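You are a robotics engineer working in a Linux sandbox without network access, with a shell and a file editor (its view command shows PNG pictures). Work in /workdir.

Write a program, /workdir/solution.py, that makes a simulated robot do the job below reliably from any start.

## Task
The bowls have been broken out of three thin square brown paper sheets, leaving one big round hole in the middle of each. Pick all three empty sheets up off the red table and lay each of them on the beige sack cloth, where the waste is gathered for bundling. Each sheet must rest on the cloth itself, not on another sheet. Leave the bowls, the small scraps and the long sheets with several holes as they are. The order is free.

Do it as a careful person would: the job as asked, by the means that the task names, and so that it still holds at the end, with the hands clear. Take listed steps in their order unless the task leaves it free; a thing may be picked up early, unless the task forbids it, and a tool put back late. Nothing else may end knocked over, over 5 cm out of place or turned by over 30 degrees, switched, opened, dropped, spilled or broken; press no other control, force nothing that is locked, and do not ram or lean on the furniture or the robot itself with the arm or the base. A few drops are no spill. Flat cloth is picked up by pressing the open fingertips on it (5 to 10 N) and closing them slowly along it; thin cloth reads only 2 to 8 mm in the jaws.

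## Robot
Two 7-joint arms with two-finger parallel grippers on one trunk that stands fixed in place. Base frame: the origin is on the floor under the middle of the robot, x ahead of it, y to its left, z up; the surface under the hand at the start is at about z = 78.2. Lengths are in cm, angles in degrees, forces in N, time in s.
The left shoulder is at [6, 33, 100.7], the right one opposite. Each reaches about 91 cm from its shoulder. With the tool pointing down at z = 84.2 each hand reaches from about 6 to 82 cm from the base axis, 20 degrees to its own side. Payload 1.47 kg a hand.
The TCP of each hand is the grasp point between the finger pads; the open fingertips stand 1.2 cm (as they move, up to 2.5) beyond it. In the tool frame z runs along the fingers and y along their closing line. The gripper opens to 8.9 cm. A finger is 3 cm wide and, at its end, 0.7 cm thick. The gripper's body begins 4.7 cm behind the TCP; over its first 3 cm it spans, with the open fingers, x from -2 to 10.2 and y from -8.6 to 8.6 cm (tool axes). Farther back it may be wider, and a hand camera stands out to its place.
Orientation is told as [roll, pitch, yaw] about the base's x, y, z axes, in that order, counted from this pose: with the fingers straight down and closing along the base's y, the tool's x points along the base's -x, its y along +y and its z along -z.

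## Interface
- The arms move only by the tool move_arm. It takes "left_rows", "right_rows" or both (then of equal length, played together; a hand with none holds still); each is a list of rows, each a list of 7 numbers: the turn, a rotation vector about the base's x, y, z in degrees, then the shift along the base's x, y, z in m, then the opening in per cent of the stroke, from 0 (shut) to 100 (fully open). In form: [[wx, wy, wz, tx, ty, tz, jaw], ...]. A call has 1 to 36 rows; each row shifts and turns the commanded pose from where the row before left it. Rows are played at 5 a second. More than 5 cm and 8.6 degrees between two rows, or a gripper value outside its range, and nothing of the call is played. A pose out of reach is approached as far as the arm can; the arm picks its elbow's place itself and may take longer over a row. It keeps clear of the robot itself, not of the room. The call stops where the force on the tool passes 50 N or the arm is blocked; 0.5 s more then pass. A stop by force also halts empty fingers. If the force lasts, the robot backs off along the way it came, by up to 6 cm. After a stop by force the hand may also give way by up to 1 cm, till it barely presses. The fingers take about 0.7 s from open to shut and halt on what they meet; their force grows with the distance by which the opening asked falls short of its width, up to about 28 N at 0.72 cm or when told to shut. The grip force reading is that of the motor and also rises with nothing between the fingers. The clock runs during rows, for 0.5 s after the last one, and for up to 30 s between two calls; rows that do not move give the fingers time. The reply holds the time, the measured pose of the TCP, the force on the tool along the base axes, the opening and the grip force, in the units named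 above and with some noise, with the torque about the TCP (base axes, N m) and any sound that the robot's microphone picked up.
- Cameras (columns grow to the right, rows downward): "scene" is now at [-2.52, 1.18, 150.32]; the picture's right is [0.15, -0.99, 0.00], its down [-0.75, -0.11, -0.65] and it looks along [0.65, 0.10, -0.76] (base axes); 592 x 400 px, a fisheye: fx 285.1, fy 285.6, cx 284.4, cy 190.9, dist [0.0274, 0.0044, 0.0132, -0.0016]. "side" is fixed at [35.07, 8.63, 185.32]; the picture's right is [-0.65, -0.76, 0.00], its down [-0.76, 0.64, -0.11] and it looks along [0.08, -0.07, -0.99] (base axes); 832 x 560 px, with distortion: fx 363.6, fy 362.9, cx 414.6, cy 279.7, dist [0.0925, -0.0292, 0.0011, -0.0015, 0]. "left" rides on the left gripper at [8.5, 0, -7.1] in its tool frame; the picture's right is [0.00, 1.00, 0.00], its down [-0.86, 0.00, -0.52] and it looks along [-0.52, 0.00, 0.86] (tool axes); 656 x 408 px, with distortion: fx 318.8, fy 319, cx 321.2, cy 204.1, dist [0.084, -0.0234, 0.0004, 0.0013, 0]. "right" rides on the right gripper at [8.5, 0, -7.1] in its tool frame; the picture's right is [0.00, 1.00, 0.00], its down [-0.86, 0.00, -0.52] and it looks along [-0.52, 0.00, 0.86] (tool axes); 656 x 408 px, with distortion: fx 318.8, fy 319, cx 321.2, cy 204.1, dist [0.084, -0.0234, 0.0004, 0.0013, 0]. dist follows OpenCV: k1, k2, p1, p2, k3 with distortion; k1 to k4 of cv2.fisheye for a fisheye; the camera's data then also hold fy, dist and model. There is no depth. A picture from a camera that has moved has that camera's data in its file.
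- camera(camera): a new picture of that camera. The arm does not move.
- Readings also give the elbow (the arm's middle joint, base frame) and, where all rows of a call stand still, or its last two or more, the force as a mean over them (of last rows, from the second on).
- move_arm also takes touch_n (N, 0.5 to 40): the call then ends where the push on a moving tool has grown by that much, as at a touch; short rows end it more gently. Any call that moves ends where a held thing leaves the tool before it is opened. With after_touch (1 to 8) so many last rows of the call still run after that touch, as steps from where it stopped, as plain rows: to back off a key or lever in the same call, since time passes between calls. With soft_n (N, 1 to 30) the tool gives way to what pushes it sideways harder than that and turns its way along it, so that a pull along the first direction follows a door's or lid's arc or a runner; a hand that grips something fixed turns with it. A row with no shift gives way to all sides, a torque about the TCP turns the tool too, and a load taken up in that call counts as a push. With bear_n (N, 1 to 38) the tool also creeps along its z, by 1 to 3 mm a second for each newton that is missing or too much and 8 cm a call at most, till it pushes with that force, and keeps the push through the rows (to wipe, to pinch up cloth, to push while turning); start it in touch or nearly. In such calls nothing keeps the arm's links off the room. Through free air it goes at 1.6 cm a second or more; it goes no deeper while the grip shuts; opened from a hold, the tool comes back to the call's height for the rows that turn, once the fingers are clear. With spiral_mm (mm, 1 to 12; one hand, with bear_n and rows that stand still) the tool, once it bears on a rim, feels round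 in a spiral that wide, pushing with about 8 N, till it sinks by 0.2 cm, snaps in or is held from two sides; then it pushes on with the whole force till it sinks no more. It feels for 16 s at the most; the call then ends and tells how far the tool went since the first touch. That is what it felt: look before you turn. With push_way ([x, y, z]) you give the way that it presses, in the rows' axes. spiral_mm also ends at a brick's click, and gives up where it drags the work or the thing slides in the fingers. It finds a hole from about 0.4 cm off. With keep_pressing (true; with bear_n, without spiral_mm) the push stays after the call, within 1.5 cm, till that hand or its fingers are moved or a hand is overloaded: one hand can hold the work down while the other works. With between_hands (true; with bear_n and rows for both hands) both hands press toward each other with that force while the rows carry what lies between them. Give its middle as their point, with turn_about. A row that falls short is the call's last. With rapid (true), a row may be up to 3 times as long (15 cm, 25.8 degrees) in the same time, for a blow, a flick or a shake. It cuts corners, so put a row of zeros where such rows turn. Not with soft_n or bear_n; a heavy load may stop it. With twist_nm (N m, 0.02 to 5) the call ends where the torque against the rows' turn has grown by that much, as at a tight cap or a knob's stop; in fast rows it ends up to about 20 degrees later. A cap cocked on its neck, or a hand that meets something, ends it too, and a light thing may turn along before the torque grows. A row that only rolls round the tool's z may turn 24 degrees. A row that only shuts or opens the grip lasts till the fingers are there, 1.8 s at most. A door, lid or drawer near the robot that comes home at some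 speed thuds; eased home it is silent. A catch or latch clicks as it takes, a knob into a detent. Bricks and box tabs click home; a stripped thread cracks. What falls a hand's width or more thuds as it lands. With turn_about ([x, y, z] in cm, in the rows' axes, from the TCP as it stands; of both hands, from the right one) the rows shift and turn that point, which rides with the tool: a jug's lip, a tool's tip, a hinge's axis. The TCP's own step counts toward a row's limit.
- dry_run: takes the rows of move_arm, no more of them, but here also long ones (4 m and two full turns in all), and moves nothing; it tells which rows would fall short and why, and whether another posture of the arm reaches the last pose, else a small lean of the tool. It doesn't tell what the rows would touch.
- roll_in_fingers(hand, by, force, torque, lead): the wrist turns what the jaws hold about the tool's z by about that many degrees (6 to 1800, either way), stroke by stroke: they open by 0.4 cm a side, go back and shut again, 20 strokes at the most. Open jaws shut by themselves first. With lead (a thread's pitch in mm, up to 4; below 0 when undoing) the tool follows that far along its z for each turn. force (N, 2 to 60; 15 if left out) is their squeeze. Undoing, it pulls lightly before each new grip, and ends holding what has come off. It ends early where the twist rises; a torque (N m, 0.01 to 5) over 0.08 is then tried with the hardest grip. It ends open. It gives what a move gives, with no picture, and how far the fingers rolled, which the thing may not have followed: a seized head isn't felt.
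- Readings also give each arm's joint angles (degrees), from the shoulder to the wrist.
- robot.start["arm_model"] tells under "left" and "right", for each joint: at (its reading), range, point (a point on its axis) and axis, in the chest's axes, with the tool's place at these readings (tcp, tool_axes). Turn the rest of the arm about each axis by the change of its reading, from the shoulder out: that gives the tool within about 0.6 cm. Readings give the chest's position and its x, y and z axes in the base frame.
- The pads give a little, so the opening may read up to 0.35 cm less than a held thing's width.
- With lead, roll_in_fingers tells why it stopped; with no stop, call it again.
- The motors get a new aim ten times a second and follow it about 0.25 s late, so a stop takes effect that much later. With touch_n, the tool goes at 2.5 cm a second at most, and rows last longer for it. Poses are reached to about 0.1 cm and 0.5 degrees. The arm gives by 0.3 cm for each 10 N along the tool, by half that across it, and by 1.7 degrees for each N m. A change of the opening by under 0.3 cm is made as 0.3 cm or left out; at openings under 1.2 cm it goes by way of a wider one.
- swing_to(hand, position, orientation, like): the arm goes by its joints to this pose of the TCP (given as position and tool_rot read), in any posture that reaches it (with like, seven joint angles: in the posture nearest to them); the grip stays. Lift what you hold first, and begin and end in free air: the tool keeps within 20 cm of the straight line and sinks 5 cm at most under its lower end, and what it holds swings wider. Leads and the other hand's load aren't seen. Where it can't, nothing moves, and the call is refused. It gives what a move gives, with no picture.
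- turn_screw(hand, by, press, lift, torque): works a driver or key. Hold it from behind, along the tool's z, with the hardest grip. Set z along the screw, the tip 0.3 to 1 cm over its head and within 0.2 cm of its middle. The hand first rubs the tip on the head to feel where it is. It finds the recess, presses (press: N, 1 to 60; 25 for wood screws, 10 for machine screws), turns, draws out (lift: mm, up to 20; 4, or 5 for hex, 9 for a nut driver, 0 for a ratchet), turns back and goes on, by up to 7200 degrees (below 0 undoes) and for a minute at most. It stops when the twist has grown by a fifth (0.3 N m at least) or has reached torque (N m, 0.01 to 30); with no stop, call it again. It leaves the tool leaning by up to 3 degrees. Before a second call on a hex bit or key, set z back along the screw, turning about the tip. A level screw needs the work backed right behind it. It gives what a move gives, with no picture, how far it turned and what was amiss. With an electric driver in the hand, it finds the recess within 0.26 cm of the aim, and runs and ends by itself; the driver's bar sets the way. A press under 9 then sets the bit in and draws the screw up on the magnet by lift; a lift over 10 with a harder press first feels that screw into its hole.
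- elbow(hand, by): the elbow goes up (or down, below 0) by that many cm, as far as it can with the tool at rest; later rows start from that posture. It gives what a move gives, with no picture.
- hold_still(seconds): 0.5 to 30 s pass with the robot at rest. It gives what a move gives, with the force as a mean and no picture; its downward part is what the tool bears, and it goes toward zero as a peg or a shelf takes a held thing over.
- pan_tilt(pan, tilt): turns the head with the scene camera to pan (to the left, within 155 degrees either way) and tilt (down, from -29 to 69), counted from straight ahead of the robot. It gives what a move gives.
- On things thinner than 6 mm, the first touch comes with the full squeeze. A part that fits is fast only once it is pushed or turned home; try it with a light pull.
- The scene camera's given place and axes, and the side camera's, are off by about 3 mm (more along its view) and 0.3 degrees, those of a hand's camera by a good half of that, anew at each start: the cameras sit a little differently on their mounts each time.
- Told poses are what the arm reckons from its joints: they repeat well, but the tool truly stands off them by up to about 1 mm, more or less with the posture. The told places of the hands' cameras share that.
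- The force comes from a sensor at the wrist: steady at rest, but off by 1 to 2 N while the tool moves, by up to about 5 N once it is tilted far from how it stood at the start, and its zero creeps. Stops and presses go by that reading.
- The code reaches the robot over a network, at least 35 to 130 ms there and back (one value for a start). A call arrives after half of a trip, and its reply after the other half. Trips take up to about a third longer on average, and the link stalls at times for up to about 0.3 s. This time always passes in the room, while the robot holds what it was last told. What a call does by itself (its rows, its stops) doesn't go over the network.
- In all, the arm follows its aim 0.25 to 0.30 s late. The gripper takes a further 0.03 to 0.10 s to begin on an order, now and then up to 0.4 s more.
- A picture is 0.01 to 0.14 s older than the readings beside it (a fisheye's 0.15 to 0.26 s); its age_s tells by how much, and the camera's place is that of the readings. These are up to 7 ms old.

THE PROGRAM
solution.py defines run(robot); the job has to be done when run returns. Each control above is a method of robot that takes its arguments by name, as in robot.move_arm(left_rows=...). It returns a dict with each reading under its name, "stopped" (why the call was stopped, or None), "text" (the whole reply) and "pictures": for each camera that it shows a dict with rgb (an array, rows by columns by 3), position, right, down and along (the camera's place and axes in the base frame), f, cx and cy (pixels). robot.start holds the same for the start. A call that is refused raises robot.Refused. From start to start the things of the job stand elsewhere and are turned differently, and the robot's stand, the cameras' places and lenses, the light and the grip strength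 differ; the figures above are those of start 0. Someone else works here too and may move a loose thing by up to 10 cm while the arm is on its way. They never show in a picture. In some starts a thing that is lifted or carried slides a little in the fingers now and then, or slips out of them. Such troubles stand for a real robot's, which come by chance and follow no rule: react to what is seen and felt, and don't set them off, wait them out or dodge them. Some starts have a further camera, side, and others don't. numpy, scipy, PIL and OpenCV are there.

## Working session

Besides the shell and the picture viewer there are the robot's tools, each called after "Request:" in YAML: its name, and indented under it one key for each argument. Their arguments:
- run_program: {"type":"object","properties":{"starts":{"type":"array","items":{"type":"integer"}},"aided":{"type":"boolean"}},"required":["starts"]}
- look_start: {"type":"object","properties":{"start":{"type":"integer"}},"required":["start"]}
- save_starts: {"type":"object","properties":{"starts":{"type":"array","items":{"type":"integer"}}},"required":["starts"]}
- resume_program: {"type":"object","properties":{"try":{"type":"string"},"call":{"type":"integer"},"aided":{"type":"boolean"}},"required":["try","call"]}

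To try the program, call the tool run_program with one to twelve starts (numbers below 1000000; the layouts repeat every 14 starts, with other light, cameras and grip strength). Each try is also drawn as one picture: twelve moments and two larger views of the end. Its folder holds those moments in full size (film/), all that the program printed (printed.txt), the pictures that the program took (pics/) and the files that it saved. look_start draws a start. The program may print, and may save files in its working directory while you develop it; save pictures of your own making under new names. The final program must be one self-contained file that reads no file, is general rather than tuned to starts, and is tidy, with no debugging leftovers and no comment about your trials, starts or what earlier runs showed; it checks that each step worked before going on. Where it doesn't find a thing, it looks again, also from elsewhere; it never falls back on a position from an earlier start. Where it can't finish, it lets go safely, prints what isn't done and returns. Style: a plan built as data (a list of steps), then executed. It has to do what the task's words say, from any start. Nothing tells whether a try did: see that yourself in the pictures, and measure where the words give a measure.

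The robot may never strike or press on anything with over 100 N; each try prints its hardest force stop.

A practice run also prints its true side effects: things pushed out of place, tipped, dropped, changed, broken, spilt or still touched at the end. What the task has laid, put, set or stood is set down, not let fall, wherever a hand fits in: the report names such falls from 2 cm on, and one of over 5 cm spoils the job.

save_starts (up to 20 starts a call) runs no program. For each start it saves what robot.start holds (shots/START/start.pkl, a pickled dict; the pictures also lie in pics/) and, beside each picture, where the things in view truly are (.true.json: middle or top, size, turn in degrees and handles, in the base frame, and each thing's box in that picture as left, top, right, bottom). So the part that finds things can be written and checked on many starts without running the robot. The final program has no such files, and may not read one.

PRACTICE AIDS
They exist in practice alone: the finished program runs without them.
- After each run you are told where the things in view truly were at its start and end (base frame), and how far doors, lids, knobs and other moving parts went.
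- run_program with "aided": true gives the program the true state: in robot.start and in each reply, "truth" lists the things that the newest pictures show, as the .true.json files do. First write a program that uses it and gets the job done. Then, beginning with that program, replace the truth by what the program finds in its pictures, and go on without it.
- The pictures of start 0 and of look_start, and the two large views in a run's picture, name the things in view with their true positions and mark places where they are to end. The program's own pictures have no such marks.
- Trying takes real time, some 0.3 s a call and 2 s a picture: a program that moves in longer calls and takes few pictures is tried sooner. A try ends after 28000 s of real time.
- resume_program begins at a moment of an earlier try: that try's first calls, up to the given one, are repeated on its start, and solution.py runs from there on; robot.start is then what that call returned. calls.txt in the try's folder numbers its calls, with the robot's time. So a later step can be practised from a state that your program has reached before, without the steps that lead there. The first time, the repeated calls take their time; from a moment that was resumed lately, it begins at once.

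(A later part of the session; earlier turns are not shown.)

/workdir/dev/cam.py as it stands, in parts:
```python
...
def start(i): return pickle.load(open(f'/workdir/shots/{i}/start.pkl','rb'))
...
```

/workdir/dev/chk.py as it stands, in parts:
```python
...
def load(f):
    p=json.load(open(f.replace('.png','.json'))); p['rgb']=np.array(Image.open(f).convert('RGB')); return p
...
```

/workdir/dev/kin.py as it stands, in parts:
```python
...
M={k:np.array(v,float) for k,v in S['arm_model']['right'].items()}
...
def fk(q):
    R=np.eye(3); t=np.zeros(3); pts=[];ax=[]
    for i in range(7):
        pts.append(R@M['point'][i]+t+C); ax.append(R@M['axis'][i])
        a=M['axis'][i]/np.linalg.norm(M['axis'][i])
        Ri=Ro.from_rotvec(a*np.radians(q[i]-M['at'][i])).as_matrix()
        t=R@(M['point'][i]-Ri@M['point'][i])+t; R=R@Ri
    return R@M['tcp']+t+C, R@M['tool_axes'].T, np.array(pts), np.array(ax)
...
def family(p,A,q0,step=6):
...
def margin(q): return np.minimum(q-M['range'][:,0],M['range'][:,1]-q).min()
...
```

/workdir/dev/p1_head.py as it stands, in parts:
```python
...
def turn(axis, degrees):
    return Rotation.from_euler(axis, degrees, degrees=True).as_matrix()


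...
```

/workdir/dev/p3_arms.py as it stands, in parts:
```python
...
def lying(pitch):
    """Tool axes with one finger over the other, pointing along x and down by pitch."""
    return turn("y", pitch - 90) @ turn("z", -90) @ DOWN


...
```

```bash
cd /workdir/dev && cat p5_job.py p9_debug.py e11.py
```

```text
# ---------------------------------------------------------------------------- doing

PARK = {"left": upright([18, 60, 108]), "right": upright([18, -60, 108])}
HEAD_AIMS = [(-6, 48), (14, 48), (-28, 45), (-6, 62)]
SHOW_PLACES = [(15, 2, 0), (8, 10, 12)]     # from the edge, along it, and the hand's azimuth
RIGHT_SHOULDER = np.array([6.0, -33.0])
LOOK_HEIGHT = 19.0          # of the TCP over the table, to measure one sheet
LEG = 24.0                  # the longest single tow
CARRY_HEIGHT = 4.2          # of the sheet's far side over the table
LAY_CREEP = 0.6             # a sheet slides this far forward as the jaws open
ROUNDS = 7


class Job:
    """What is known of the table, and the steps that a plan is made of."""

    def __init__(self, robot):
        self.arms = Arms(robot)
        self.table = TABLE_GUESS
        self.table_felt = False
        self.edge = None
        self.cloth = None
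        self.laid, self.waiting = [], []
        self.sheet = None       # the one being worked on, as last measured
        self.hold = None        # set while it is between the fingers

    # -- looking

    def hover(self, hand, goal, posture=UPRIGHT_POSTURE):
        """Bring an empty hand to a pose high over the table, rising first if it is low."""
        now = self.arms.pose(hand)
        rise = self.table + LOOK_HEIGHT - 4.0 - now.position[2]
        if rise > 0 or abs(now.opening - goal.opening) > 0.3:
            self.arms.play(hand, [Pose(now.position + max(rise, 0) * UP, now.axes, goal.opening)])
        try:
            self.arms.swing(hand, goal, posture)
        except Failed:
            self.arms.move(hand, goal)

    def park(self, hand):
        if not self.arms.is_at(hand, PARK[hand]):
            self.hover(hand, PARK[hand])

    def aim_head(self, pan, tilt):
        if np.abs(np.subtract(self.arms.reading["head pan, tilt"], (pan, tilt))).max() > 1:
            self.arms.call("pan_tilt", pan=pan, tilt=tilt)
            self.arms.call("hold_still", seconds=0.5)

    def look_from_head(self):
        """Find the edge, the cloth and the sheets, turning the head while any is missing."""
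        sheets, cloth = [], None
        area = level([62.0, 0.0, self.table + SHEET_RISE], half=(48, 78))
        for pan, tilt in HEAD_AIMS:
            self.aim_head(pan, tilt)
            view = self.arms.view("scene")
            for sheet in measure_sheets(view, area):
                if all(apart(sheet.centre, known.centre) > 6 for known in sheets):
                    sheets.append(sheet)
            if self.edge is None:
                self.edge = find_edge(view, self.table, -50, 50)
            cloth = cloth or find_cloth(view, self.table + CLOTH_RISE, sheets)
            if len(sheets) >= SHEET_COUNT and cloth and self.edge is not None:
                break
        return sheets, cloth

    def resting(self, view, sheet):
        """Move a sheet along the line of sight to the height that the cloth gives it."""
        share = np.mean(self.cloth.depth(sheet.grid(3.0)) > 0)
        z = self.table + SHEET_RISE + min(1.0, 1.5 * share) * (LAID_RISE - SHEET_RISE)
        sight = sheet.centre - view.position
        return level(view.position + sight * (z - view.position[2]) / sight[2], sheet.yaw)

    def look_at_cloth(self, rough):
        """Measure the cloth with the right hand's camera; returns the sheets on and near it."""
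        for back, height in ((22, 40), (30, 34)):
            out = rough.world([-back, 0])[:2] - RIGHT_SHOULDER
            spot = RIGHT_SHOULDER + out * min(1.0, 55 / np.linalg.norm(out))
            self.hover("right", watching(on_level(spot, self.table + height), rough.centre))
            view = self.arms.view("right")
            area = level(on_level(rough.centre, self.table + LAID_RISE), half=(42, 45))
            sheets = measure_sheets(view, area)
            cloth = find_cloth(view, self.table + CLOTH_RISE, sheets, rough)
            if cloth:
                self.cloth = cloth
                return [self.resting(view, sheet) for sheet in sheets]
        raise Failed("the cloth is not where the head saw it")

    def survey(self):
        """Find everything anew, and sort the sheets into those laid and those waiting."""
        self.park("left")
        self.park("right")
        sheets, rough = self.look_from_head()
        rough = rough or self.cloth
        if rough is None or self.edge is None:
            raise Failed("the cloth or the table's edge is not to be seen")
        closer = self.look_at_cloth(rough)
        sheets = closer + [s for s in sheets if all(apart(s.centre, c.centre) > 7 for c in closer)]
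        self.laid, self.waiting = [], []
        for sheet in sheets:
            done = lies_well(sheet, self.cloth, [s for s in sheets if s is not sheet])
            (self.laid if done else self.waiting).append(sheet)

    def look_down(self, hand, expected):
        """Measure the sheet, at or on its way to a place, and the table's edge if that is near."""
        self.hover(hand, upright(on_level(expected - [3, 0, 0], self.table + LOOK_HEIGHT)))
        view = self.arms.view(hand)
        area = level(on_level(expected, self.table + SHEET_RISE), half=(32, 32))
        trail = np.linspace(self.sheet.centre, expected, 12)
        found = [sheet for sheet in measure_sheets(view, area)
                 if min(apart(sheet.centre, spot) for spot in trail) < 4.0]
        if not found:
            raise Failed("the sheet is not where it should be")
        self.sheet, y = found[0], expected[1]
        edge = find_edge(view, self.table, y - 25, y + 25)
        if edge is not None and abs(np.polyval(edge - self.edge, y)) < 2.0:
            self.edge = self.edge + [0, np.polyval(edge - self.edge, y)]
        if apart(self.sheet.centre, expected) > 6.0:
            self.look_down(hand, self.sheet.centre)

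    def check_sheet(self, hand):
        """Fail unless a close camera still shows paper, and none in the hole, where it was."""
        view = self.arms.view(hand)
        points = self.sheet.grid(0.5).reshape(-1, 3)
        radius = np.linalg.norm(self.sheet.local(points), axis=1)
        yellow, light = view.sample(points, view.yellow, view.light)
        seen = light > 90
        paper = yellow[seen & (radius > HOLE_RADIUS + 0.7) & (self.sheet.depth(points) > 0.9)]
        hole = yellow[seen & (radius < HOLE_RADIUS - 0.8)]
        if len(paper) < 20 or np.mean(paper > BROWN) < 0.6 or sum(hole > BROWN) > 0.12 * len(hole):
            raise Failed("the sheet has moved")

    # -- planning

    def make_plan(self):
        """The steps that bring one more sheet onto the cloth."""
        sheet, route = choose_slide(self.waiting, self.edge, [self.cloth])
        place = choose_place(self.cloth, [s for s in self.laid + self.waiting if s is not sheet])
        if place is None:
            raise Failed("no free place on the cloth")
        hand = "right" if apart(sheet.centre, RIGHT_SHOULDER) < 58 else "left"
        return [
            (self.park, {"hand": "left" if hand == "right" else "right"}),
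            (self.locate, {"hand": hand, "sheet": sheet}),
            *[(self.slide, {"hand": hand, "goal": goal}) for goal in route],
            (self.trim_overhang, {"hand": hand}),
            (self.park, {"hand": "left"}),
            (self.take, {}),
            (self.inspect, {}),
            (self.lay, {"place": place}),
        ]

    # -- steps

    def locate(self, hand, sheet):
        self.sheet = sheet
        self.look_down(hand, sheet.centre)

    def slide(self, hand, goal):
        """Bring the sheet to a place in short tows, as the fingers may ride over its rim."""
        for _ in range(8):
            distance = apart(self.sheet.centre, goal)
            if distance < 2.0:
                return
            self.tow(hand, self.sheet.centre + (goal - self.sheet.centre) / np.ceil(distance / LEG))
        raise Failed("the sheet does not follow the fingers")

    def tow(self, hand, goal):
        """Set the shut fingers in the hole, narrow side first, and draw the sheet along."""
        course = bearing(goal - self.sheet.centre)
        way, easy = heading(course), 60 if hand == "left" else -60
        yaw = easy + wrap(course - easy, 180)
        start, touch = self.sheet.centre + 2.0 * way, self.table + TIP
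        self.arms.move(hand, upright(on_level(start, touch + 6), yaw, 0.0),
                       upright(on_level(start, touch + 1.2), yaw, 0.0), step=3.0)
        if not self.arms.touch_down(hand, touch - 2.0, touch + 0.2 if self.table_felt else 0.0):
            raise Failed("no table under the fingers")
        self.check_sheet(hand)
        z = self.arms.pose(hand).position[2]
        if not self.table_felt:
            self.table, self.table_felt = z - TIP, True
        elif z > touch + 0.4:
            raise Failed("the fingers stand on something")
        path = [upright(on_level(p, z - 0.05), yaw, 0.0) for p in (start, goal + TOW_LAG * way)]
        self.arms.play(hand, path, touch_n=15.0)
        end = self.arms.pose(hand)
        self.arms.play(hand, [end.shifted(0.2 * UP - way), end.shifted(4 * UP - 2 * way)], step=1.5)
        self.look_down(hand, end.position - TOW_LAG * way)

    def trim_overhang(self, hand):
        """See that the sheet hangs over far enough to be gripped, and not so far that it tips."""
        for _ in range(3):
            x, y, z = self.sheet.centre
            along = np.clip(y, SPOTS[0], SPOTS[-1])
            spot = np.array([np.polyval(self.edge, along) + HOLD_BACK, along, z])
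            if abs(x - spot[0]) < 0.9 and abs(y - along) < 1.5:
                return
            self.tow(hand, spot)
        raise Failed("the sheet does not come to rest at the edge")

    def take(self):
        """Put a finger under the overhang, raise it until it lies along the pads, and shut."""
        ready = on_level([self.sheet.centre[0] + 3, 8.0], self.table + LOOK_HEIGHT)
        self.hover("right", Pose(ready, turn("z", 15) @ lying(ENTRY_PITCH), ENTRY_OPENING),
                   LYING_POSTURE)
        for sheet, hold in grips(self.sheet, self.edge)[:40]:
            above, before, entry, *lift = grip_path(sheet, hold)
            spare = before.shifted(-1.0 * before.axes[:, 2])
            if self.arms.can_reach("right", [above, spare, entry, lift[-1]]):
                break
        else:
            raise Failed("the overhang cannot be gripped where it lies")
        self.arms.move("right", above)
        self.check_sheet("right")
        self.arms.move("right", before, step=2.0)
        self.hold = hold
        self.arms.move("right", entry, step=1.0)
        self.arms.move("right", *lift, step=0.8, step_turn=2.5)
        self.arms.set_jaws("right", 0.0)
        self.bring(level(sheet.centre + [2, 0, 0], sheet.yaw))

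    def carrying(self, place, slope):
        return self.hold.tool(place, self.table + CARRY_HEIGHT, slope)

    def bring(self, place, slope=CARRY_PITCH):
        self.arms.move("right", self.carrying(place, slope), step=2.5, step_turn=5.0)

    def inspect(self):
        """Show the sheet to the head's camera, and measure how it lies in the fingers."""
        self.aim_head(*HEAD_AIMS[0])
        for inward, along, azimuth in SHOW_PLACES:
            spot = [np.polyval(self.edge, along) + inward, along, 0.0]
            self.bring(level(spot, azimuth + self.hold.yaw))
            tool = self.arms.pose("right")
            expected, plane = self.hold.sheet(tool), Hold(0.0, 0.0, 0.0).sheet(tool)
            area = Patch(expected.centre, plane.axes, (20, 20))
            for sheet in measure_sheets(self.arms.view("scene"), area):
                if apart(sheet.centre, expected.centre) < 5:
                    self.hold = Hold(*plane.local(sheet.centre),
                                     wrap(bearing(plane.axes.T @ sheet.axes[:, 0]), 90))
                    return
        raise Failed("the sheet is not to be seen in the hand")

    def lay(self, place):
        """Set the far side down, lower the near side on the lower finger, and draw it out."""
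        hold, far = self.hold, self.table + 1.0
        place = level(place.centre - LAY_CREEP * heading(place.yaw), place.yaw)
        self.bring(place, LAY_PITCH)
        self.arms.move("right", hold.tool(place, far, LAY_PITCH), step=0.7)
        lowering = [hold.tool(place, far, slope, pitch, slack(pitch, slope))
                    for slope, pitch in ((14, 29), (9, LEAVE_PITCH))]
        self.arms.set_jaws("right", slack(LAY_PITCH, LAY_PITCH))
        self.hold = None
        self.arms.play("right", lowering, step=0.7, step_turn=2.5)
        back = -heading(place.yaw - hold.yaw)
        clear = lowering[-1].shifted(5.0 * back + 0.5 * UP)
        self.arms.play("right", [clear], step=0.6)
        self.arms.play("right", [clear.shifted(3 * back + 12 * UP)])

    def let_go(self):
        """After a failed step: leave no sheet in the air, and lift the hands clear."""
        if self.hold and self.arms.opening["right"] == 0 and self.arms.width("right") > 0.02:
            sheet = self.hold.sheet(self.arms.pose("right"))
            try:
                self.lay(level(sheet.centre + LAY_CREEP * heading(sheet.yaw), sheet.yaw))
            except Failed as trouble:
                print(f"While setting the sheet down: {trouble}")
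        if self.hold:
            self.hold = None
            self.arms.set_jaws("right", ENTRY_OPENING)
            now = self.arms.pose("right")
            self.arms.play("right", [now.shifted(-5 * now.axes[:, 2])], step=1.5)


def run(robot):
    job = Job(robot)
    for _ in range(ROUNDS):
        try:
            job.survey()
            if len(job.laid) >= SHEET_COUNT:
                print("All three sheets lie on the cloth, side by side.")
                return
            if not job.waiting:
                raise Failed("a sheet is not to be seen")
            for step, arguments in job.make_plan():
                step(**arguments)
        except Failed as trouble:
            print(f"Looking again: {trouble}")
            job.let_go()
    print(f"Not done: only {len(job.laid)} of {SHEET_COUNT} sheets lie on the cloth.")


# ======================= development tracing (not part of the final program)
import functools
def _fmt(v):
    if isinstance(v,Patch):
        t=np.degrees(np.arccos(np.clip(v.axes[2,2],-1,1)))
        return f'P({v.centre[0]:.1f},{v.centre[1]:.1f},{v.centre[2]:.1f} y{v.yaw:.0f} t{t:.0f}'+(f' h{v.half[0]:.1f},{v.half[1]:.1f}' if v.half[0]!=HALF_SIDE else '')+')'
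    if isinstance(v,Hold): return f'H({v.ahead:.1f},{v.left:.1f},{v.yaw:.0f})'
    if isinstance(v,(list,tuple)): return '['+' '.join(map(_fmt,v))+']'
    if isinstance(v,np.ndarray): return str(v.round(2).tolist())
    if isinstance(v,float): return f'{v:.1f}'
    return str(v)
_last={'t':None}
_call=Arms.call
def _c(self,control,**a):
    try: r=_call(self,control,**a)
    except Failed as e:
        print('      REFUSED',str(e)[:250]); raise
    if control=='camera' and 'truth' in r:
        s=sorted({(tuple(t['centre']),t.get('yaw'),t.get('tilt')) for t in r['truth'] if 'pressed' in t['name']})
        c=[t['centre'] for t in r['truth'] if 'sack' in t['name']][:1]
        if (s,c)!=_last['t']: print('      TRUTH',a['camera'],s,c)
        _last['t']=(s,c)
    if control in('move_arm','swing_to'):
        h=a.get('hand') or ('left' if 'left_rows' in a else 'right')
        st=r['stopped']
        if st and 'changed by as much' in st: st='touch'
        snd=[l for l in r['text'].split('\n') if 'sound' in l.lower() or 'thud' in l.lower() or 'heard' in l.lower()]
        near=[t for t in r.get('truth',[]) if 'pressed' in t['name'] and apart(t['centre'],r[h+'_position'])<16]
        snd=snd+[f"{t['centre']} {t.get('yaw')} {t.get('tilt')}" for t in near[:1]]
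        print(f"      . {r['clock']} {h[0]}{'S' if control=='swing_to' else ''} {r[h+'_position']} {r[h+'_tool_rot']} F{r[h+'_force']} w{r[h+'_gripper_width']} q{[round(x) for x in r[h+'_joint angles']]} {st or ''} {snd or ''}")
    if control=='dry_run': _last['dry']=_last.get('dry',0)+1
    return r
Arms.call=_c
def _wrap(name):
    f=getattr(Job,name)
    @functools.wraps(f)
    def g(self,*a,**k):
        r=f(self,*a,**k)
        if name=='look_from_head': return r
        extra={'survey':lambda:f'laid {_fmt(self.laid)} waiting {_fmt(self.waiting)} cloth {_fmt(self.cloth)} edge {_fmt(self.edge)} gaps {[round(p.gap(q),1) for i,p in enumerate(self.laid) for q in self.laid[:i]]} margins {[round(self.cloth.margin(p),1) for p in self.laid]}',
               'look_down':lambda:f'{_fmt(self.sheet)} edge {np.polyval(self.edge,10):.2f} table {self.table:.2f}','inspect':lambda:_fmt(self.hold)+_fmt(self.hold.sheet(self.arms.pose('right'))),'take':lambda:_fmt(self.hold)+f" az {bearing(self.arms.pose('right').axes[:,2]):.0f} w {self.arms.width('right')}",'carry':lambda:f"w {self.arms.width('right')}"}.get(name,lambda:'')()
        print(f"{self.arms.reading['clock']:6.1f} {name} {_fmt(list(k.values()))} -> {'' if r is None or isinstance(r,View) else _fmt(r)} {extra} dry={_last.get('dry',0)}")
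        return r
    setattr(Job,name,g)
for _n in TRACED if 'TRACED' in globals() else ('survey','look_from_head','look_down','tow','take','inspect','lay'): _wrap(_n)


_run=run
def run(robot):
    import builtins,io
    buf=[]; real=builtins.print
    def keep(*a,**k):
        s=' '.join(map(str,a)); buf.append(s); real(s)
    globals()['print']=keep
    try: _run(robot)
    finally:
        real(' '*2600)
        for s in [s for s in buf if not s.startswith(' ') and not s[0].isdigit()][-6:]: real(s[:160])


def run(robot):
    job = Job(robot); job.table = 78.24; job.hold = Hold(10.1, 0.1, -17.0); job.arms.opening['right'] = 0.0
    inner = robot.move_arm
    call = Arms.call
    def c(self, control, **a):
        r = call(self, control, **a)
        if control == 'move_arm':
            print(len(a['right_rows']), [l for l in r['text'].split('\n') if not l.startswith(('left_', 'right_', 'clock', 'chest', 'head', 'truth', '-', ' '))][:4])
        return r
    Arms.call = c
    job.lay(place=level([61.6,-34.2,78.7],-21))
```

Request:
resume_program:
  try: "021_start22"
  call: 65
  aided: true

```text
start 22: the program ran to its end; ended at 124 s after 6 calls; force stops 0; side effects: none; picture: runs/022_start22/film.png
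truly, at the start (base frame, cm): pressed paper sheet middle [33.6, 22.9, 78.5], turned -158.0 degrees; sack cloth middle [75.7, -25.9, 79.0], its own corners [[64.3, 5.0, 78.3], [49.2, -39.8, 78.5], [86.3, -57.5, 79.4], [102.5, -9.9, 78.8]], 94% lying open; pressed paper sheet middle [37.2, -1.9, 78.4], turned 74.0 degrees; pressed paper sheet middle [36.2, -37.8, 78.5], turned 14.0 degrees; paper offcut middle [56.3, 21.8, 78.7], turned -89.0 degrees; paper offcut middle [59.6, 19.4, 78.5], turned -86.0 degrees; paper offcut middle [60.1, 23.7, 78.7], turned -90.0 degrees; paper offcut middle [55.2, 27.3, 78.5], turned -90.0 degrees; long paper trimming middle [58.6, 26.0, 79.2], its own corners [[51.8, 31.6, 79.0], [55.0, 27.0, 79.6], [66.0, 21.0, 78.5], [52.9, 32.5, 78.9]], 100% lying open; paper offcut middle [58.4, 27.4, 78.9], turned -89.0 degrees; paper offcut middle [57.4, 28.0, 78.7], turned -90.0 degrees; paper offcut middle [57.0, 31.6, 80.9], turned -99.0 degrees; paper offcut middle [65.4, 26.3, 80.6], turned -90.0 degrees
truly, at the end (base frame, cm): pressed paper sheet middle [81.3, -41.5, 80.2], turned 160.0 degrees; sack cloth middle [75.6, -25.9, 78.9], its own corners [[64.3, 5.0, 78.3], [48.9, -40.1, 78.5], [86.2, -57.5, 79.0], [102.5, -9.9, 78.8]], 94% lying open; pressed paper sheet middle [59.2, -34.8, 80.6], turned 73.0 degrees; pressed paper sheet middle [36.2, -37.8, 78.5], turned 14.0 degrees; kitchen scale tare button middle [29.4, 68.5, 80.1], slid to -0.0 (shut 0.0, open 0.2); kitchen scale middle [38.0, 74.0, 79.1], turned -90.0 degrees; mobile phone middle [71.7, -62.8, 78.6], turned -114.0 degrees
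truly, parts that move: kitchen scale tare button slides from 0 (shut) to 2 (open) mm: -0 at the start, -0 to -0 on the way, -0 at the end
      . 115.4 r [52.0, -33.72, 88.69] [70.7, 6.0, -94.9] F[-1.0, 0.2, -0.6] w0.17 q[37, -8, -38, 158, -175, 43, 89]  ['[60.9, -34.1, 85.7] 70.0 21']
17 ["right joints allow a turn about the tool's z of: [90.0, -260.0]"]
      . 117.2 r [51.96, -33.72, 85.59] [70.8, 5.6, -94.9] F[-0.7, -0.2, -0.5] w0.17 q[38, 1, -38, 158, -176, 50, 95]  ['[60.8, -34.1, 82.6] 70.0 20']
5 ["right joints allow a turn about the tool's z of: [80.0, -260.0]"]
      . 118.1 r [52.06, -33.71, 85.61] [70.7, 5.6, -94.9] F[-0.7, 0.1, -0.5] w1.29 q[38, 1, -38, 158, -176, 50, 95]  ['[60.6, -34.2, 82.5] 70.0 18']
1 ["right joints allow a turn about the tool's z of: [80.0, -260.0]"]
      . 120.1 r [51.97, -33.51, 83.86] [56.8, 2.5, -95.0] F[-0.3, 0.2, -0.7] w2.55 q[37, 2, -37, 149, -175, 28, 91]  ['[60.2, -34.4, 81.4] 71.0 10']
7 ["right joints allow a turn about the tool's z of: [80.0, -260.0]"]
      . 122.5 r [47.17, -33.24, 83.94] [54.2, 2.8, -94.1] F[-0.7, 0.2, -0.5] w2.55 q[31, -8, -33, 157, -173, 25, 84]  ['[59.2, -34.8, 80.6] 73.0 7']
9 ["right joints allow a turn about the tool's z of: [210.0, -260.0]"]
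      . 123.9 r [44.03, -33.07, 96.05] [54.2, 2.8, -94.2] F[-0.7, 0.0, -1.0] w2.55 q[3, -32, -13, 157, -145, -1, 49]  ['[59.2, -34.8, 80.6] 73.0 7']
4 ["right joints allow a turn about the tool's z of: [190.0, -260.0]"]
 123.9 lay [P(61.6,-34.2,78.7 y-21 t0)] ->   dry=0
```

```bash
cd /workdir; ls runs | tail -20; grep -n "lay \|take \|inspect " runs/021_start22/printed.txt; cat dev/kin.py
```

```text
018_start6
018_start7
018_start8
019_start10
019_start11
019_start12
019_start13
019_start9
020_start10
021_start14
021_start15
021_start16
021_start17
021_start18
021_start19
021_start20
021_start21
021_start22
021_start23
022_start22
28:  45.5 take [] ->  H(8.3,0.0,5) az 15 w 0.11 dry=1
31:  47.7 inspect [] ->  H(9.6,0.2,6)P(40.9,2.2,84.4 y5 t15) dry=1
38:  62.0 lay [P(81.5,-41.7,78.7 y-20 t0)] ->   dry=1
63: 109.5 take [] ->  H(8.7,0.0,-18) az 0 w 0.17 dry=2
66: 111.3 inspect [] ->  H(10.1,0.1,-17)P(41.2,2.0,84.3 y-17 t15) dry=2
73: 123.2 lay [P(61.6,-34.2,78.7 y-21 t0)] ->   dry=2
135: 238.6 take [] ->  H(8.5,0.0,-15) az 21 w 0.11 dry=9
138: 240.2 inspect [] ->  H(9.8,0.0,-14)P(41.1,1.9,84.4 y-14 t15) dry=9
145: 251.7 lay [P(70.2,-10.9,78.7 y-22 t0)] ->   dry=9
import pickle,numpy as np
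from scipy.spatial.transform import Rotation as Ro
from scipy.optimize import least_squares
exec(open('/workdir/dev/p1_head.py').read()); exec(open('/workdir/dev/p2_vision.py').read());exec(open('/workdir/dev/p3_arms.py').read())
S=pickle.load(open('/workdir/shots/0/start.pkl','rb'))
M={k:np.array(v,float) for k,v in S['arm_model']['right'].items()}
C=np.array(S['chest position'])
def fk(q):
    R=np.eye(3); t=np.zeros(3); pts=[];ax=[]
    for i in range(7):
        pts.append(R@M['point'][i]+t+C); ax.append(R@M['axis'][i])
        a=M['axis'][i]/np.linalg.norm(M['axis'][i])
        Ri=Ro.from_rotvec(a*np.radians(q[i]-M['at'][i])).as_matrix()
        t=R@(M['point'][i]-Ri@M['point'][i])+t; R=R@Ri
    return R@M['tcp']+t+C, R@M['tool_axes'].T, np.array(pts), np.array(ax)
def err(q,p,A):
    t,R,pts,ax=fk(q)
    e=np.r_[p-t,30*Ro.from_matrix(A@R.T).as_rotvec()]
    J=np.vstack([np.cross(ax,t-pts).T,30*ax.T])*np.pi/180
    return e,J
def ik(p,A,q,n=60,pull=None):
    q=np.array(q,float)
    for _ in range(n):
        e,J=err(q,p,A)
        if np.abs(e).max()<0.01: return q
        d=J.T@np.linalg.solve(J@J.T+1e-4*np.eye(6),e)
        q+=d*min(1,15/np.abs(d).max())
    return None
def family(p,A,q0,step=6):
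    q0=ik(p,A,q0)
    if q0 is None: return []
    out=[q0]
    for sg in(1,-1):
        q=q0.copy(); prev=None
        for _ in range(90):
            n=np.linalg.svd(err(q,p,A)[1])[2][-1]
            if prev is None: n=n*np.sign(n[0])*sg
            elif n@prev<0: n=-n
            prev=n; q=ik(p,A,q+step*n,10)
            if q is None or margin(q)<0: break
            out=out+[q] if sg>0 else [q]+out
    return out
def margin(q): return np.minimum(q-M['range'][:,0],M['range'][:,1]-q).min()
if __name__=='__main__':
    np.set_printoptions(precision=0,suppress=True,linewidth=200)
    print(fk([127,28,-41,137,-70,45,61])[0],fk([127,28,-41,137,-70,45,61])[2])
    for p,az in (((20.5,10,79),15),((20.5,2,79),0),((21.5,12,79),40)):
        print(p,az)
        for q in family(np.array(p),lying(az,30),[127,28,-41,137,-70,45,61])[::4]:
            pts=fk(q)[2]; print('  ',q,'elbow',pts[3],'wrist',pts[4],'m',round(margin(q)))
```

```bash
cd /workdir; sed -n 63,73p runs/021_start22/printed.txt; sed -n 60,72p runs/021_start22/calls.txt | cut -c1-300; cd dev; python3 -c "
import pickle
S=pickle.load(open('/workdir/shots/0/start.pkl','rb'))
print(S['arm_model']['right']['range'])
"; cat sm.sh
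```

```text
 109.5 take [] ->  H(8.7,0.0,-18) az 0 w 0.17 dry=2
      . 111.3 r [31.43, 1.78, 86.8] [75.6, 4.8, -90.5] F[-0.8, 0.2, -0.4] w0.17 q[77, 12, 7, 145, -91, 76, 71]  ['[40.5, 1.9, 84.6] 74.0 16']
      TRUTH scene [((36.2, -37.8, 78.5), 14.0, 0), ((40.6, 1.9, 84.6), 74.0, 16), ((81.3, -41.5, 80.2), 160.0, 6)] [[75.7, -25.9, 78.9]]
 111.3 inspect [] ->  H(10.1,0.1,-17)P(41.2,2.0,84.3 y-17 t15) dry=2
      . 115.5 r [51.98, -33.78, 88.78] [70.7, 5.5, -94.8] F[-0.6, 0.2, -0.7] w0.17 q[37, -8, -38, 158, -175, 43, 88]  ['[60.8, -34.2, 85.8] 70.0 20']
      . 117.2 r [51.95, -33.61, 85.52] [70.8, 5.5, -95.3] F[-0.6, -0.1, -0.6] w0.17 q[38, 1, -37, 158, -175, 50, 94]  ['[60.8, -34.1, 82.5] 69.0 20']
      . 118.3 r [51.95, -33.6, 85.51] [70.8, 5.5, -95.3] F[-0.6, 0.0, -0.7] w1.29 q[38, 1, -37, 158, -175, 50, 94]  ['[60.6, -34.2, 82.5] 69.0 17']
      . 119.5 r [51.95, -33.49, 85.21] [66.4, 4.9, -95.3] F[-1.2, -0.1, -0.7] w1.88 q[38, 0, -37, 156, -175, 42, 93]  ['[60.6, -34.2, 82.2] 69.0 15']
      . 121.9 r [46.91, -33.3, 84.05] [54.0, 2.4, -93.6] F[-0.6, 0.5, -0.3] w2.55 q[35, -9, -37, 157, -173, 24, 82]  ['[58.4, -34.6, 80.5] 71.0 7']
      . 123.2 r [44.1, -32.98, 96.07] [54.6, 2.8, -94.2] F[-0.6, 0.0, -0.7] w2.55 q[4, -33, -15, 158, -142, 0, 45]  ['[58.4, -34.6, 80.5] 71.0 7']
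 123.2 lay [P(61.6,-34.2,78.7 y-21 t0)] ->   dry=2
60 105.2 s move_arm
61 107.5 s move_arm
62 108.5 s move_arm
63 109.5 s move_arm
64 111.3 s move_arm
65 111.3 s camera
66 115.5 s move_arm
67 117.2 s move_arm
68 118.3 s move_arm
69 119.5 s move_arm
70 121.9 s move_arm
71 123.2 s move_arm
72 124.4 s move_arm
[[-175.0, 175.0], [-116.0, 118.0], [-175.0, 175.0], [-3.0, 181.0], [-175.0, 175.0], [-95.0, 178.0], [-175.0, 175.0]]
#!/bin/sh
# short summary of runs: sm.sh PREFIX
for d in /workdir/runs/$1*; do echo "== $(basename $d)"; grep -E 'Looking|REFUSED|While|heard|Not done|All three|survey|tow |take|inspect|left the|blocked|passed' $d/printed.txt | awk '!s[$0]++' | sed -E 's/ dry=[0-9]+//; s/ t0//g; s/waiting.*gaps/gaps/; s/ \[\] ->  ?/ /' | cut -c1-${2:-170}; done
```

```bash
cd /workdir; for d in runs/021_* runs/019_* ; do echo $d; grep -B6 " lay \[" $d/printed.txt | grep -E "^      \." | awk 'NR%6==4' | sed 's/F\[[^]]*\]//' | cut -c1-130; done
```

```text
runs/021_start14
      . 71.5 r [78.78, -33.7, 82.97] [54.3, 0.3, -108.1]  w2.64 q[23, 50, -34, 84, -117, -2, 58]  ['[86.8, -36.6, 80.5] 161.0 8']
      . 150.5 r [58.05, -27.4, 83.17] [54.1, 1.5, -100.5]  w2.59 q[38, 15, -29, 134, -148, 21, 79]  ['[66.8, -29.1, 80.8] -19.0 6'
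      . 230.4 r [66.9, -3.01, 83.12] [54.2, 0.6, -110.0]  w2.56 q[40, 39, -6, 98, -82, 39, 33]  ['[75.2, -6.3, 80.6] 71.0 7']
runs/021_start15
      . 73.5 r [73.93, -38.21, 82.89] [54.0, -1.0, -116.7]  w2.65 q[22, 41, -32, 99, -112, 7, 52]  ['[81.9, -42.1, 80.2] -107.0 6'
      . 145.8 r [52.67, -33.59, 82.89] [54.3, 0.9, -102.8]  w2.65 q[30, 5, -28, 146, -156, 26, 80]  ['[61.4, -34.7, 80.9] 71.0 6']
      . 274.6 r [62.29, -7.9, 82.95] [54.2, -0.1, -113.4]  w2.6 q[40, 30, -7, 112, -85, 41, 40]  ['[70.2, -11.5, 80.6] -109.0 7']
runs/021_start16
      . 62.0 r [78.41, -43.79, 83.21] [54.0, -0.1, -110.5]  w2.64 q[12, 51, -29, 76, -151, -5, 86]  ['[86.6, -46.8, 80.4] 71.0 8']
      . 141.8 r [58.14, -35.92, 83.02] [54.3, 0.4, -109.6]  w2.56 q[33, 15, -33, 134, -148, 21, 79]  ['[65.7, -39.0, 80.8] -108.0 
      . 243.9 r [67.04, -13.09, 83.0] [54.2, 0.7, -107.4]  w2.6 q[37, 32, -15, 110, -98, 27, 43]  ['[74.9, -15.7, 80.6] -109.0 7']
runs/021_start17
      . 56.8 r [77.54, -38.16, 83.53] [54.3, -0.5, -113.5]  w2.56 q[21, 47, -34, 89, -109, 1, 49]  ['[85.1, -42.1, 80.7] -106.0 10
      . 152.9 r [66.95, -4.18, 84.26] [54.6, -3.4, -133.4]  w2.5 q[41, 48, -1, 79, -62, 67, 26]  ['[75.3, -11.1, 81.1] -106.0 9']
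      . 246.0 r [57.21, -29.99, 83.13] [54.1, -1.1, -118.4]  w2.62 q[35, 14, -24, 136, -113, 31, 56]  ['[64.2, -34.0, 81.0] -109.0
runs/021_start18
      . 79.0 r [77.87, -44.48, 83.44] [53.9, 0.0, -110.3]  w2.64 q[10, 50, -27, 77, -154, -4, 88]  ['[86.3, -47.6, 80.6] 71.0 9']
      . 142.3 r [57.09, -37.76, 83.21] [54.4, 1.2, -102.3]  w2.64 q[32, 14, -36, 136, -172, 21, 96]  ['[65.1, -39.8, 80.8] -108.0 
      . 239.3 r [66.17, -13.47, 83.39] [54.3, 0.1, -110.0]  w2.59 q[38, 30, -15, 111, -94, 30, 41]  ['[74.2, -16.5, 80.8] -110.0 9
runs/021_start19
      . 65.1 r [71.26, -41.28, 83.93] [54.6, 3.1, -88.8]  w2.73 q[-62, 53, 55, 104, -145, 12, 13]  ['[81.2, -40.9, 80.7] -109.0 10
      . 127.0 r [53.05, -30.34, 83.68] [54.6, -2.7, -129.1]  w2.67 q[39, 9, -22, 142, -96, 42, 50]  ['[60.7, -36.4, 80.9] 163.0 10
      . 224.4 r [61.73, -7.44, 83.5] [54.3, 0.1, -110.6]  w2.65 q[44, 29, -11, 114, -87, 38, 40]  ['[70.0, -10.4, 80.9] 161.0 8']
runs/021_start20
      . 75.2 r [77.47, -38.45, 84.18] [53.7, 0.0, -109.7]  w2.68 q[21, 48, -35, 83, -133, -5, 72]  ['[86.7, -41.8, 80.7] -107.0 10
      . 150.8 r [56.13, -34.99, 83.87] [54.0, 1.6, -101.2]  w2.64 q[35, 10, -35, 138, -166, 20, 90]  ['[65.0, -36.8, 80.8] 162.0 1
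      . 291.8 r [66.06, -7.81, 84.07] [54.1, 0.1, -109.2]  w2.6 q[40, 33, -11, 106, -86, 34, 35]  ['[74.3, -11.1, 81.2] 161.0 10']
runs/021_start21
      . 69.4 r [76.86, -47.67, 83.43] [54.8, 3.8, -84.5]  w2.55 q[-50, 60, 37, 81, -123, -8, -9]  ['[87.4, -48.2, 80.2] -24.0 7']
      . 137.3 r [58.61, -36.71, 82.94] [54.2, 0.1, -107.8]  w2.58 q[29, 16, -30, 133, -154, 20, 82]  ['[66.4, -39.3, 80.9] 164.0 7
      . 281.9 r [66.02, -14.07, 83.31] [54.2, 1.3, -101.9]  w2.7 q[39, 30, -20, 113, -110, 20, 51]  ['[74.1, -15.9, 80.8] 70.0 9']
runs/021_start22
      . 58.2 r [73.27, -37.93, 83.51] [54.1, -0.7, -115.6]  w2.69 q[24, 40, -34, 100, -117, 6, 57]  ['[81.4, -41.5, 80.7] 160.0 10
      . 119.5 r [51.95, -33.49, 85.21] [66.4, 4.9, -95.3]  w1.88 q[38, 0, -37, 156, -175, 42, 93]  ['[60.6, -34.2, 82.2] 69.0 15']
      . 248.0 r [61.09, -9.59, 83.53] [54.3, 2.5, -97.9]  w2.63 q[40, 24, -13, 120, -113, 26, 54]  ['[69.7, -10.9, 81.0] -21.0 9']
runs/021_start23
      . 66.3 r [77.38, -43.74, 83.52] [54.2, -0.3, -110.5]  w2.64 q[12, 49, -28, 80, -152, -3, 87]  ['[86.0, -47.2, 80.6] 71.0 9']
      . 134.5 r [56.61, -37.08, 83.45] [53.8, 0.5, -106.8]  w2.57 q[34, 12, -36, 137, -158, 20, 84]  ['[64.6, -39.4, 80.9] -108.0 
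      . 220.4 r [66.24, -13.19, 83.57] [53.9, 0.3, -111.0]  w2.57 q[37, 30, -14, 111, -92, 31, 40]  ['[74.4, -16.2, 81.0] 70.0 10'
runs/019_start10
      . 59.0 r [72.46, -39.35, 81.4] [53.8, 0.6, -106.7]  w2.6 q[13, 39, -20, 98, -158, 8, 86] touch ['[81.3, -42.3, 80.1] 164.0 5
      . 146.3 r [53.23, -28.17, 81.43] [54.4, -3.0, -130.1]  w2.6 q[40, 15, -19, 139, -92, 43, 53] touch ['[60.3, -34.4, 80.1] 158
      . 250.1 r [50.12, -31.45, 81.48] [54.1, -0.7, -117.1]  w2.68 q[36, 6, -24, 150, -122, 36, 65] touch ['[59.4, -33.6, 79.4] 15
runs/019_start11
      . 62.5 r [78.37, -34.23, 81.43] [55.0, -3.8, -135.5]  w2.56 q[16, 49, -12, 85, -73, 38, 22] touch ['[86.9, -41.1, 79.4] 76.0
      . 180.3 r [55.43, -34.67, 81.35] [54.3, 1.9, -97.5]  w2.59 q[28, 13, -28, 140, -175, 26, 97] touch ['[64.0, -36.0, 80.5] -19
      . 272.3 r [66.27, -3.49, 81.38] [55.1, -3.6, -134.6]  w2.68 q[43, 52, -2, 77, -61, 67, 28] touch ['[73.7, -10.2, 80.0] 158.0
runs/019_start12
      . 71.9 r [78.43, -43.68, 81.44] [53.7, 0.0, -108.8]  w2.6 q[8, 52, -23, 76, -155, -3, 86] touch ['[86.5, -46.3, 79.8] -17.0 
      . 166.3 r [57.35, -38.96, 81.49] [53.8, 0.2, -110.4]  w2.56 q[27, 17, -30, 135, -155, 22, 85] touch ['[64.7, -41.6, 80.5] -2
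      . 298.0 r [66.44, -14.7, 81.52] [54.4, 2.4, -94.3]  w2.67 q[38, 33, -22, 110, -134, 15, 71] touch ['[74.8, -16.0, 80.1] -108
runs/019_start13
      . 67.8 r [73.94, -42.35, 81.44] [54.0, -1.3, -116.4]  w2.64 q[15, 43, -28, 96, -126, 7, 62] touch ['[82.1, -46.5, 79.5] 71.0
      . 137.6 r [52.91, -35.44, 81.39] [54.0, 0.0, -110.5]  w2.64 q[36, 10, -34, 145, -146, 28, 78] touch ['[61.0, -38.6, 80.3] 72
      . 238.6 r [60.88, -14.42, 81.48] [54.0, 2.2, -95.5]  w2.6 q[43, 25, -22, 122, -131, 21, 70] touch ['[70.1, -15.2, 80.0] 71.0
runs/019_start9
      . 67.9 r [78.1, -43.98, 81.47] [53.8, 0.5, -106.9]  w2.59 q[2, 49, -15, 79, -155, 0, 80] touch ['[86.5, -46.6, 80.1] 71.0 5'
      . 133.0 r [57.35, -36.62, 81.46] [54.1, 1.2, -103.7]  w2.69 q[32, 17, -33, 135, -167, 23, 94] touch ['[64.9, -38.8, 80.5] -1
      . 257.8 r [66.96, -12.52, 81.53] [53.8, 0.2, -112.1]  w2.59 q[38, 35, -13, 108, -91, 32, 41] touch ['[75.3, -15.7, 80.0] 69.
```

```bash
cd /workdir/dev; cat > t1.py <<'E'
exec(open('kin.py').read().split("if __name__")[0])
np.set_printoptions(precision=0,suppress=True,linewidth=200)
for p,az,pitch,q0 in (((52,-33.7,85.5),-5,20,[38,1,-38,158,-176,50,95]),((52,-33.5,83.8),-5,36,[37,2,-37,149,-175,28,91]),((52,-33.5,83.8),10,36,[37,2,-37,149,-175,28,91])):
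    print(p,az,pitch)
    M['range'][4]=[-400,400]
    for q in family(np.array(p),turn('z',az)@lying(pitch),q0)[::3]:
        pts=fk(q)[2]; print('  ',q,'elbow',pts[3],'wrist',pts[4],'m',round(margin(q)))
E
python3 t1.py
```

```text
(52, -33.7, 85.5) -5 20
   [-118.  115.   61.  161. -181.   60.  -31.] elbow [ -2. -58.  86.] wrist [ 27. -38.  90.] m 3
   [-112.  104.   67.  161. -179.   60.  -19.] elbow [  0. -61.  92.] wrist [ 27. -39.  92.] m 14
   [-108.   92.   71.  160. -178.   60.   -8.] elbow [  2. -62.  98.] wrist [ 28. -39.  93.] m 21
   [-104.   80.   75.  160. -176.   59.    5.] elbow [  4. -62. 104.] wrist [ 28. -39.  95.] m 21
   [-101.   68.   78.  160. -174.   58.   17.] elbow [  6. -61. 111.] wrist [ 29. -39.  96.] m 21
   [ -98.   56.   81.  160. -173.   56.   29.] elbow [  8. -58. 116.] wrist [ 30. -38.  97.] m 21
   [ -96.   43.   83.  159. -172.   55.   42.] elbow [  9. -54. 122.] wrist [ 30. -37.  99.] m 22
   [ -93.   31.   85.  159. -171.   53.   54.] elbow [ 10. -49. 126.] wrist [ 31. -36. 100.] m 22
   [ -91.   19.   87.  158. -171.   51.   67.] elbow [ 11. -43. 128.] wrist [ 31. -35. 101.] m 23
   [ -87.    7.   86.  158. -171.   49.   79.] elbow [ 11. -37. 130.] wrist [ 31. -33. 101.] m 23
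   [ -76.    2.   77.  158. -172.   49.   85.] elbow [ 11. -34. 130.] wrist [ 31. -33. 101.] m 23
   [ -63.    1.   64.  158. -172.   48.   86.] elbow [ 11. -33. 130.] wrist [ 31. -32. 101.] m 23
   [ -50.    1.   52.  158. -172.   48.   86.] elbow [ 11. -33. 130.] wrist [ 31. -32. 101.] m 23
   [ -38.    1.   39.  158. -172.   48.   86.] elbow [ 11. -33. 130.] wrist [ 31. -32. 101.] m 23
   [ -25.    0.   26.  158. -172.   48.   87.] elbow [ 11. -33. 130.] wrist [ 31. -32. 101.] m 23
   [ -12.    0.   14.  158. -172.   48.   87.] elbow [ 11. -33. 130.] wrist [ 31. -32. 101.] m 23
   [   1.    0.    1.  158. -172.   48.   87.] elbow [ 11. -33. 130.] wrist [ 31. -32. 101.] m 23
   [  13.    0.  -12.  158. -172.   48.   87.] elbow [ 11. -33. 130.] wrist [ 31. -32. 101.] m 23
   [  26.    0.  -25.  158. -172.   48.   87.] elbow [ 11. -33. 130.] wrist [ 31. -32. 101.] m 23
   [  39.    1.  -37.  158. -172.   48.   87.] elbow [ 11. -33. 130.] wrist [ 31. -32. 101.] m 23
   [  52.    1.  -50.  158. -172.   48.   87.] elbow [ 11. -33. 130.] wrist [ 31. -32. 101.] m 23
   [  64.    1.  -63.  158. -172.   48.   88.] elbow [ 11. -32. 130.] wrist [ 31. -32. 101.] m 23
   [  77.    2.  -75.  158. -172.   48.   89.] elbow [ 11. -32. 130.] wrist [ 31. -32. 101.] m 23
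   [  88.    7.  -85.  157. -172.   47.   94.] elbow [ 11. -29. 130.] wrist [ 32. -31. 101.] m 24
   [  92.   18.  -85.  157. -173.   46.  107.] elbow [ 11. -23. 128.] wrist [ 32. -30. 101.] m 24
   [  95.   30.  -84.  157. -175.   45.  120.] elbow [ 10. -17. 126.] wrist [ 31. -28. 100.] m 24
   [  97.   42.  -82.  156. -177.   44.  133.] elbow [  9. -13. 122.] wrist [ 31. -27.  99.] m 25
   [  99.   53.  -80.  156. -178.   43.  147.] elbow [  7.  -9. 118.] wrist [ 31. -25.  98.] m 25
   [ 102.   65.  -78.  156. -180.   43.  160.] elbow [  6.  -6. 112.] wrist [ 30. -25.  96.] m 15
   [ 104.   76.  -76.  156. -182.   44.  174.] elbow [  4.  -4. 107.] wrist [ 30. -24.  95.] m 1
(52, -33.5, 83.8) -5 36
   [-109.  115.   74.  160. -157.   76.  -36.] elbow [  2. -59.  87.] wrist [ 29. -38.  95.] m 3
   [-105.  103.   78.  159. -153.   70.  -26.] elbow [  3. -62.  93.] wrist [ 30. -38.  96.] m 15
   [-103.   90.   81.  158. -150.   64.  -16.] elbow [  5. -63. 100.] wrist [ 30. -39.  97.] m 23
   [-100.   78.   83.  157. -148.   58.   -5.] elbow [  6. -62. 106.] wrist [ 31. -39.  98.] m 24
   [ -98.   65.   84.  155. -147.   51.    5.] elbow [  7. -60. 113.] wrist [ 32. -39.  99.] m 26
   [ -97.   53.   85.  154. -147.   45.   16.] elbow [  9. -57. 118.] wrist [ 33. -39. 100.] m 27
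   [ -95.   41.   85.  152. -149.   39.   28.] elbow [ 10. -53. 123.] wrist [ 34. -39. 101.] m 29
   [ -92.   30.   85.  151. -152.   33.   40.] elbow [ 11. -48. 126.] wrist [ 34. -38. 102.] m 30
   [ -89.   20.   84.  149. -157.   29.   53.] elbow [ 11. -43. 128.] wrist [ 35. -37. 103.] m 32
   [ -83.   11.   81.  148. -162.   26.   66.] elbow [ 12. -39. 129.] wrist [ 36. -35. 104.] m 33
   [ -73.    6.   72.  148. -166.   24.   75.] elbow [ 12. -36. 130.] wrist [ 36. -34. 104.] m 33
   [ -61.    4.   60.  147. -167.   24.   78.] elbow [ 12. -35. 130.] wrist [ 36. -34. 104.] m 34
   [ -48.    3.   47.  147. -168.   24.   80.] elbow [ 12. -34. 130.] wrist [ 36. -33. 104.] m 34
   [ -35.    2.   35.  147. -169.   24.   81.] elbow [ 12. -34. 130.] wrist [ 36. -33. 104.] m 34
   [ -22.    2.   22.  147. -169.   23.   82.] elbow [ 12. -33. 130.] wrist [ 36. -33. 104.] m 34
   [  -9.    2.    9.  147. -169.   23.   83.] elbow [ 12. -33. 130.] wrist [ 36. -33. 104.] m 34
   [   3.    2.   -3.  147. -170.   23.   84.] elbow [ 12. -33. 130.] wrist [ 36. -33. 104.] m 34
   [  16.    2.  -16.  147. -170.   23.   84.] elbow [ 12. -33. 130.] wrist [ 36. -33. 104.] m 34
   [  29.    2.  -29.  147. -171.   23.   85.] elbow [ 12. -32. 130.] wrist [ 36. -33. 104.] m 34
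   [  42.    2.  -41.  147. -171.   23.   86.] elbow [ 12. -32. 130.] wrist [ 37. -33. 104.] m 34
   [  54.    3.  -54.  147. -172.   23.   88.] elbow [ 12. -32. 130.] wrist [ 37. -32. 104.] m 34
   [  67.    5.  -66.  147. -173.   23.   91.] elbow [ 12. -31. 130.] wrist [ 37. -32. 104.] m 34
   [  78.    9.  -76.  147. -177.   22.   99.] elbow [ 12. -28. 129.] wrist [ 37. -31. 104.] m 34
   [  85.   16.  -80.  147. -183.   22.  111.] elbow [ 12. -25. 129.] wrist [ 36. -29. 104.] m 34
   [  89.   24.  -82.  147. -190.   23.  125.] elbow [ 11. -21. 127.] wrist [ 36. -28. 103.] m 34
   [  92.   32.  -82.  148. -196.   25.  139.] elbow [ 11. -17. 125.] wrist [ 36. -26. 102.] m 33
   [  95.   41.  -82.  149. -202.   28.  153.] elbow [ 10. -13. 122.] wrist [ 35. -25. 101.] m 22
   [  97.   51.  -82.  150. -207.   32.  166.] elbow [  8.  -9. 119.] wrist [ 34. -24. 100.] m 9
(52, -33.5, 83.8) 10 36
   [-116.  116.   72.  156. -144.   60.  -56.] elbow [ -1. -58.  86.] wrist [ 29. -42.  93.] m 2
   [-112.  104.   76.  155. -143.   53.  -47.] elbow [  0. -61.  92.] wrist [ 30. -43.  94.] m 14
   [-109.   92.   77.  153. -143.   46.  -36.] elbow [  1. -62.  99.] wrist [ 31. -43.  95.] m 26
   [-106.   80.   79.  152. -144.   39.  -25.] elbow [  3. -62. 105.] wrist [ 32. -44.  96.] m 29
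   [-103.   69.   79.  150. -147.   33.  -13.] elbow [  5. -61. 110.] wrist [ 33. -44.  97.] m 31
   [-100.   59.   80.  149. -152.   27.   -0.] elbow [  6. -59. 115.] wrist [ 34. -44.  98.] m 32
   [ -98.   50.   80.  147. -158.   24.   13.] elbow [  8. -56. 119.] wrist [ 35. -44. 100.] m 34
   [ -96.   42.   80.  146. -165.   21.   27.] elbow [  9. -54. 122.] wrist [ 36. -43. 101.] m 35
   [ -93.   34.   81.  145. -172.   19.   42.] elbow [ 10. -50. 124.] wrist [ 36. -42. 102.] m 36
   [ -91.   27.   81.  145. -180.   19.   56.] elbow [ 11. -47. 126.] wrist [ 37. -40. 103.] m 36
   [ -88.   20.   80.  145. -187.   19.   70.] elbow [ 12. -44. 128.] wrist [ 37. -39. 104.] m 36
   [ -84.   13.   78.  146. -194.   21.   84.] elbow [ 12. -40. 129.] wrist [ 37. -37. 104.] m 35
   [ -75.    7.   71.  147. -200.   22.   95.] elbow [ 12. -37. 130.] wrist [ 37. -36. 104.] m 34
   [ -63.    4.   60.  147. -202.   23.  100.] elbow [ 12. -35. 130.] wrist [ 36. -35. 104.] m 34
   [ -50.    3.   47.  147. -203.   24.  102.] elbow [ 12. -34. 130.] wrist [ 36. -35. 104.] m 34
   [ -37.    2.   35.  147. -204.   24.  103.] elbow [ 12. -34. 130.] wrist [ 36. -35. 104.] m 34
   [ -25.    2.   22.  148. -204.   25.  104.] elbow [ 12. -34. 130.] wrist [ 36. -34. 104.] m 33
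   [ -12.    2.    9.  148. -204.   25.  105.] elbow [ 12. -33. 130.] wrist [ 36. -34. 104.] m 33
   [   1.    2.   -3.  148. -205.   25.  105.] elbow [ 12. -33. 130.] wrist [ 36. -34. 104.] m 33
   [  14.    2.  -16.  148. -205.   25.  106.] elbow [ 12. -33. 130.] wrist [ 36. -34. 104.] m 33
   [  26.    2.  -29.  148. -205.   25.  107.] elbow [ 12. -33. 130.] wrist [ 36. -34. 104.] m 33
   [  39.    2.  -41.  148. -205.   25.  107.] elbow [ 12. -32. 130.] wrist [ 36. -34. 104.] m 33
   [  52.    3.  -54.  148. -206.   26.  109.] elbow [ 12. -32. 130.] wrist [ 36. -34. 104.] m 33
   [  65.    4.  -66.  148. -207.   26.  111.] elbow [ 12. -31. 130.] wrist [ 36. -34. 104.] m 33
   [  77.    8.  -78.  149. -209.   28.  115.] elbow [ 12. -29. 130.] wrist [ 36. -33. 104.] m 32
   [  85.   15.  -84.  150. -212.   32.  125.] elbow [ 12. -25. 129.] wrist [ 35. -32. 103.] m 31
   [  89.   26.  -87.  152. -215.   38.  137.] elbow [ 12. -20. 127.] wrist [ 34. -31. 102.] m 29
   [  91.   38.  -87.  153. -217.   45.  148.] elbow [ 11. -15. 124.] wrist [ 34. -30. 102.] m 27
   [  92.   51.  -87.  155. -217.   52.  159.] elbow [ 10. -10. 119.] wrist [ 33. -30. 101.] m 16
   [  94.   64.  -86.  156. -216.   59.  169.] elbow [  9.  -6. 113.] wrist [ 32. -29.  99.] m 6
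```

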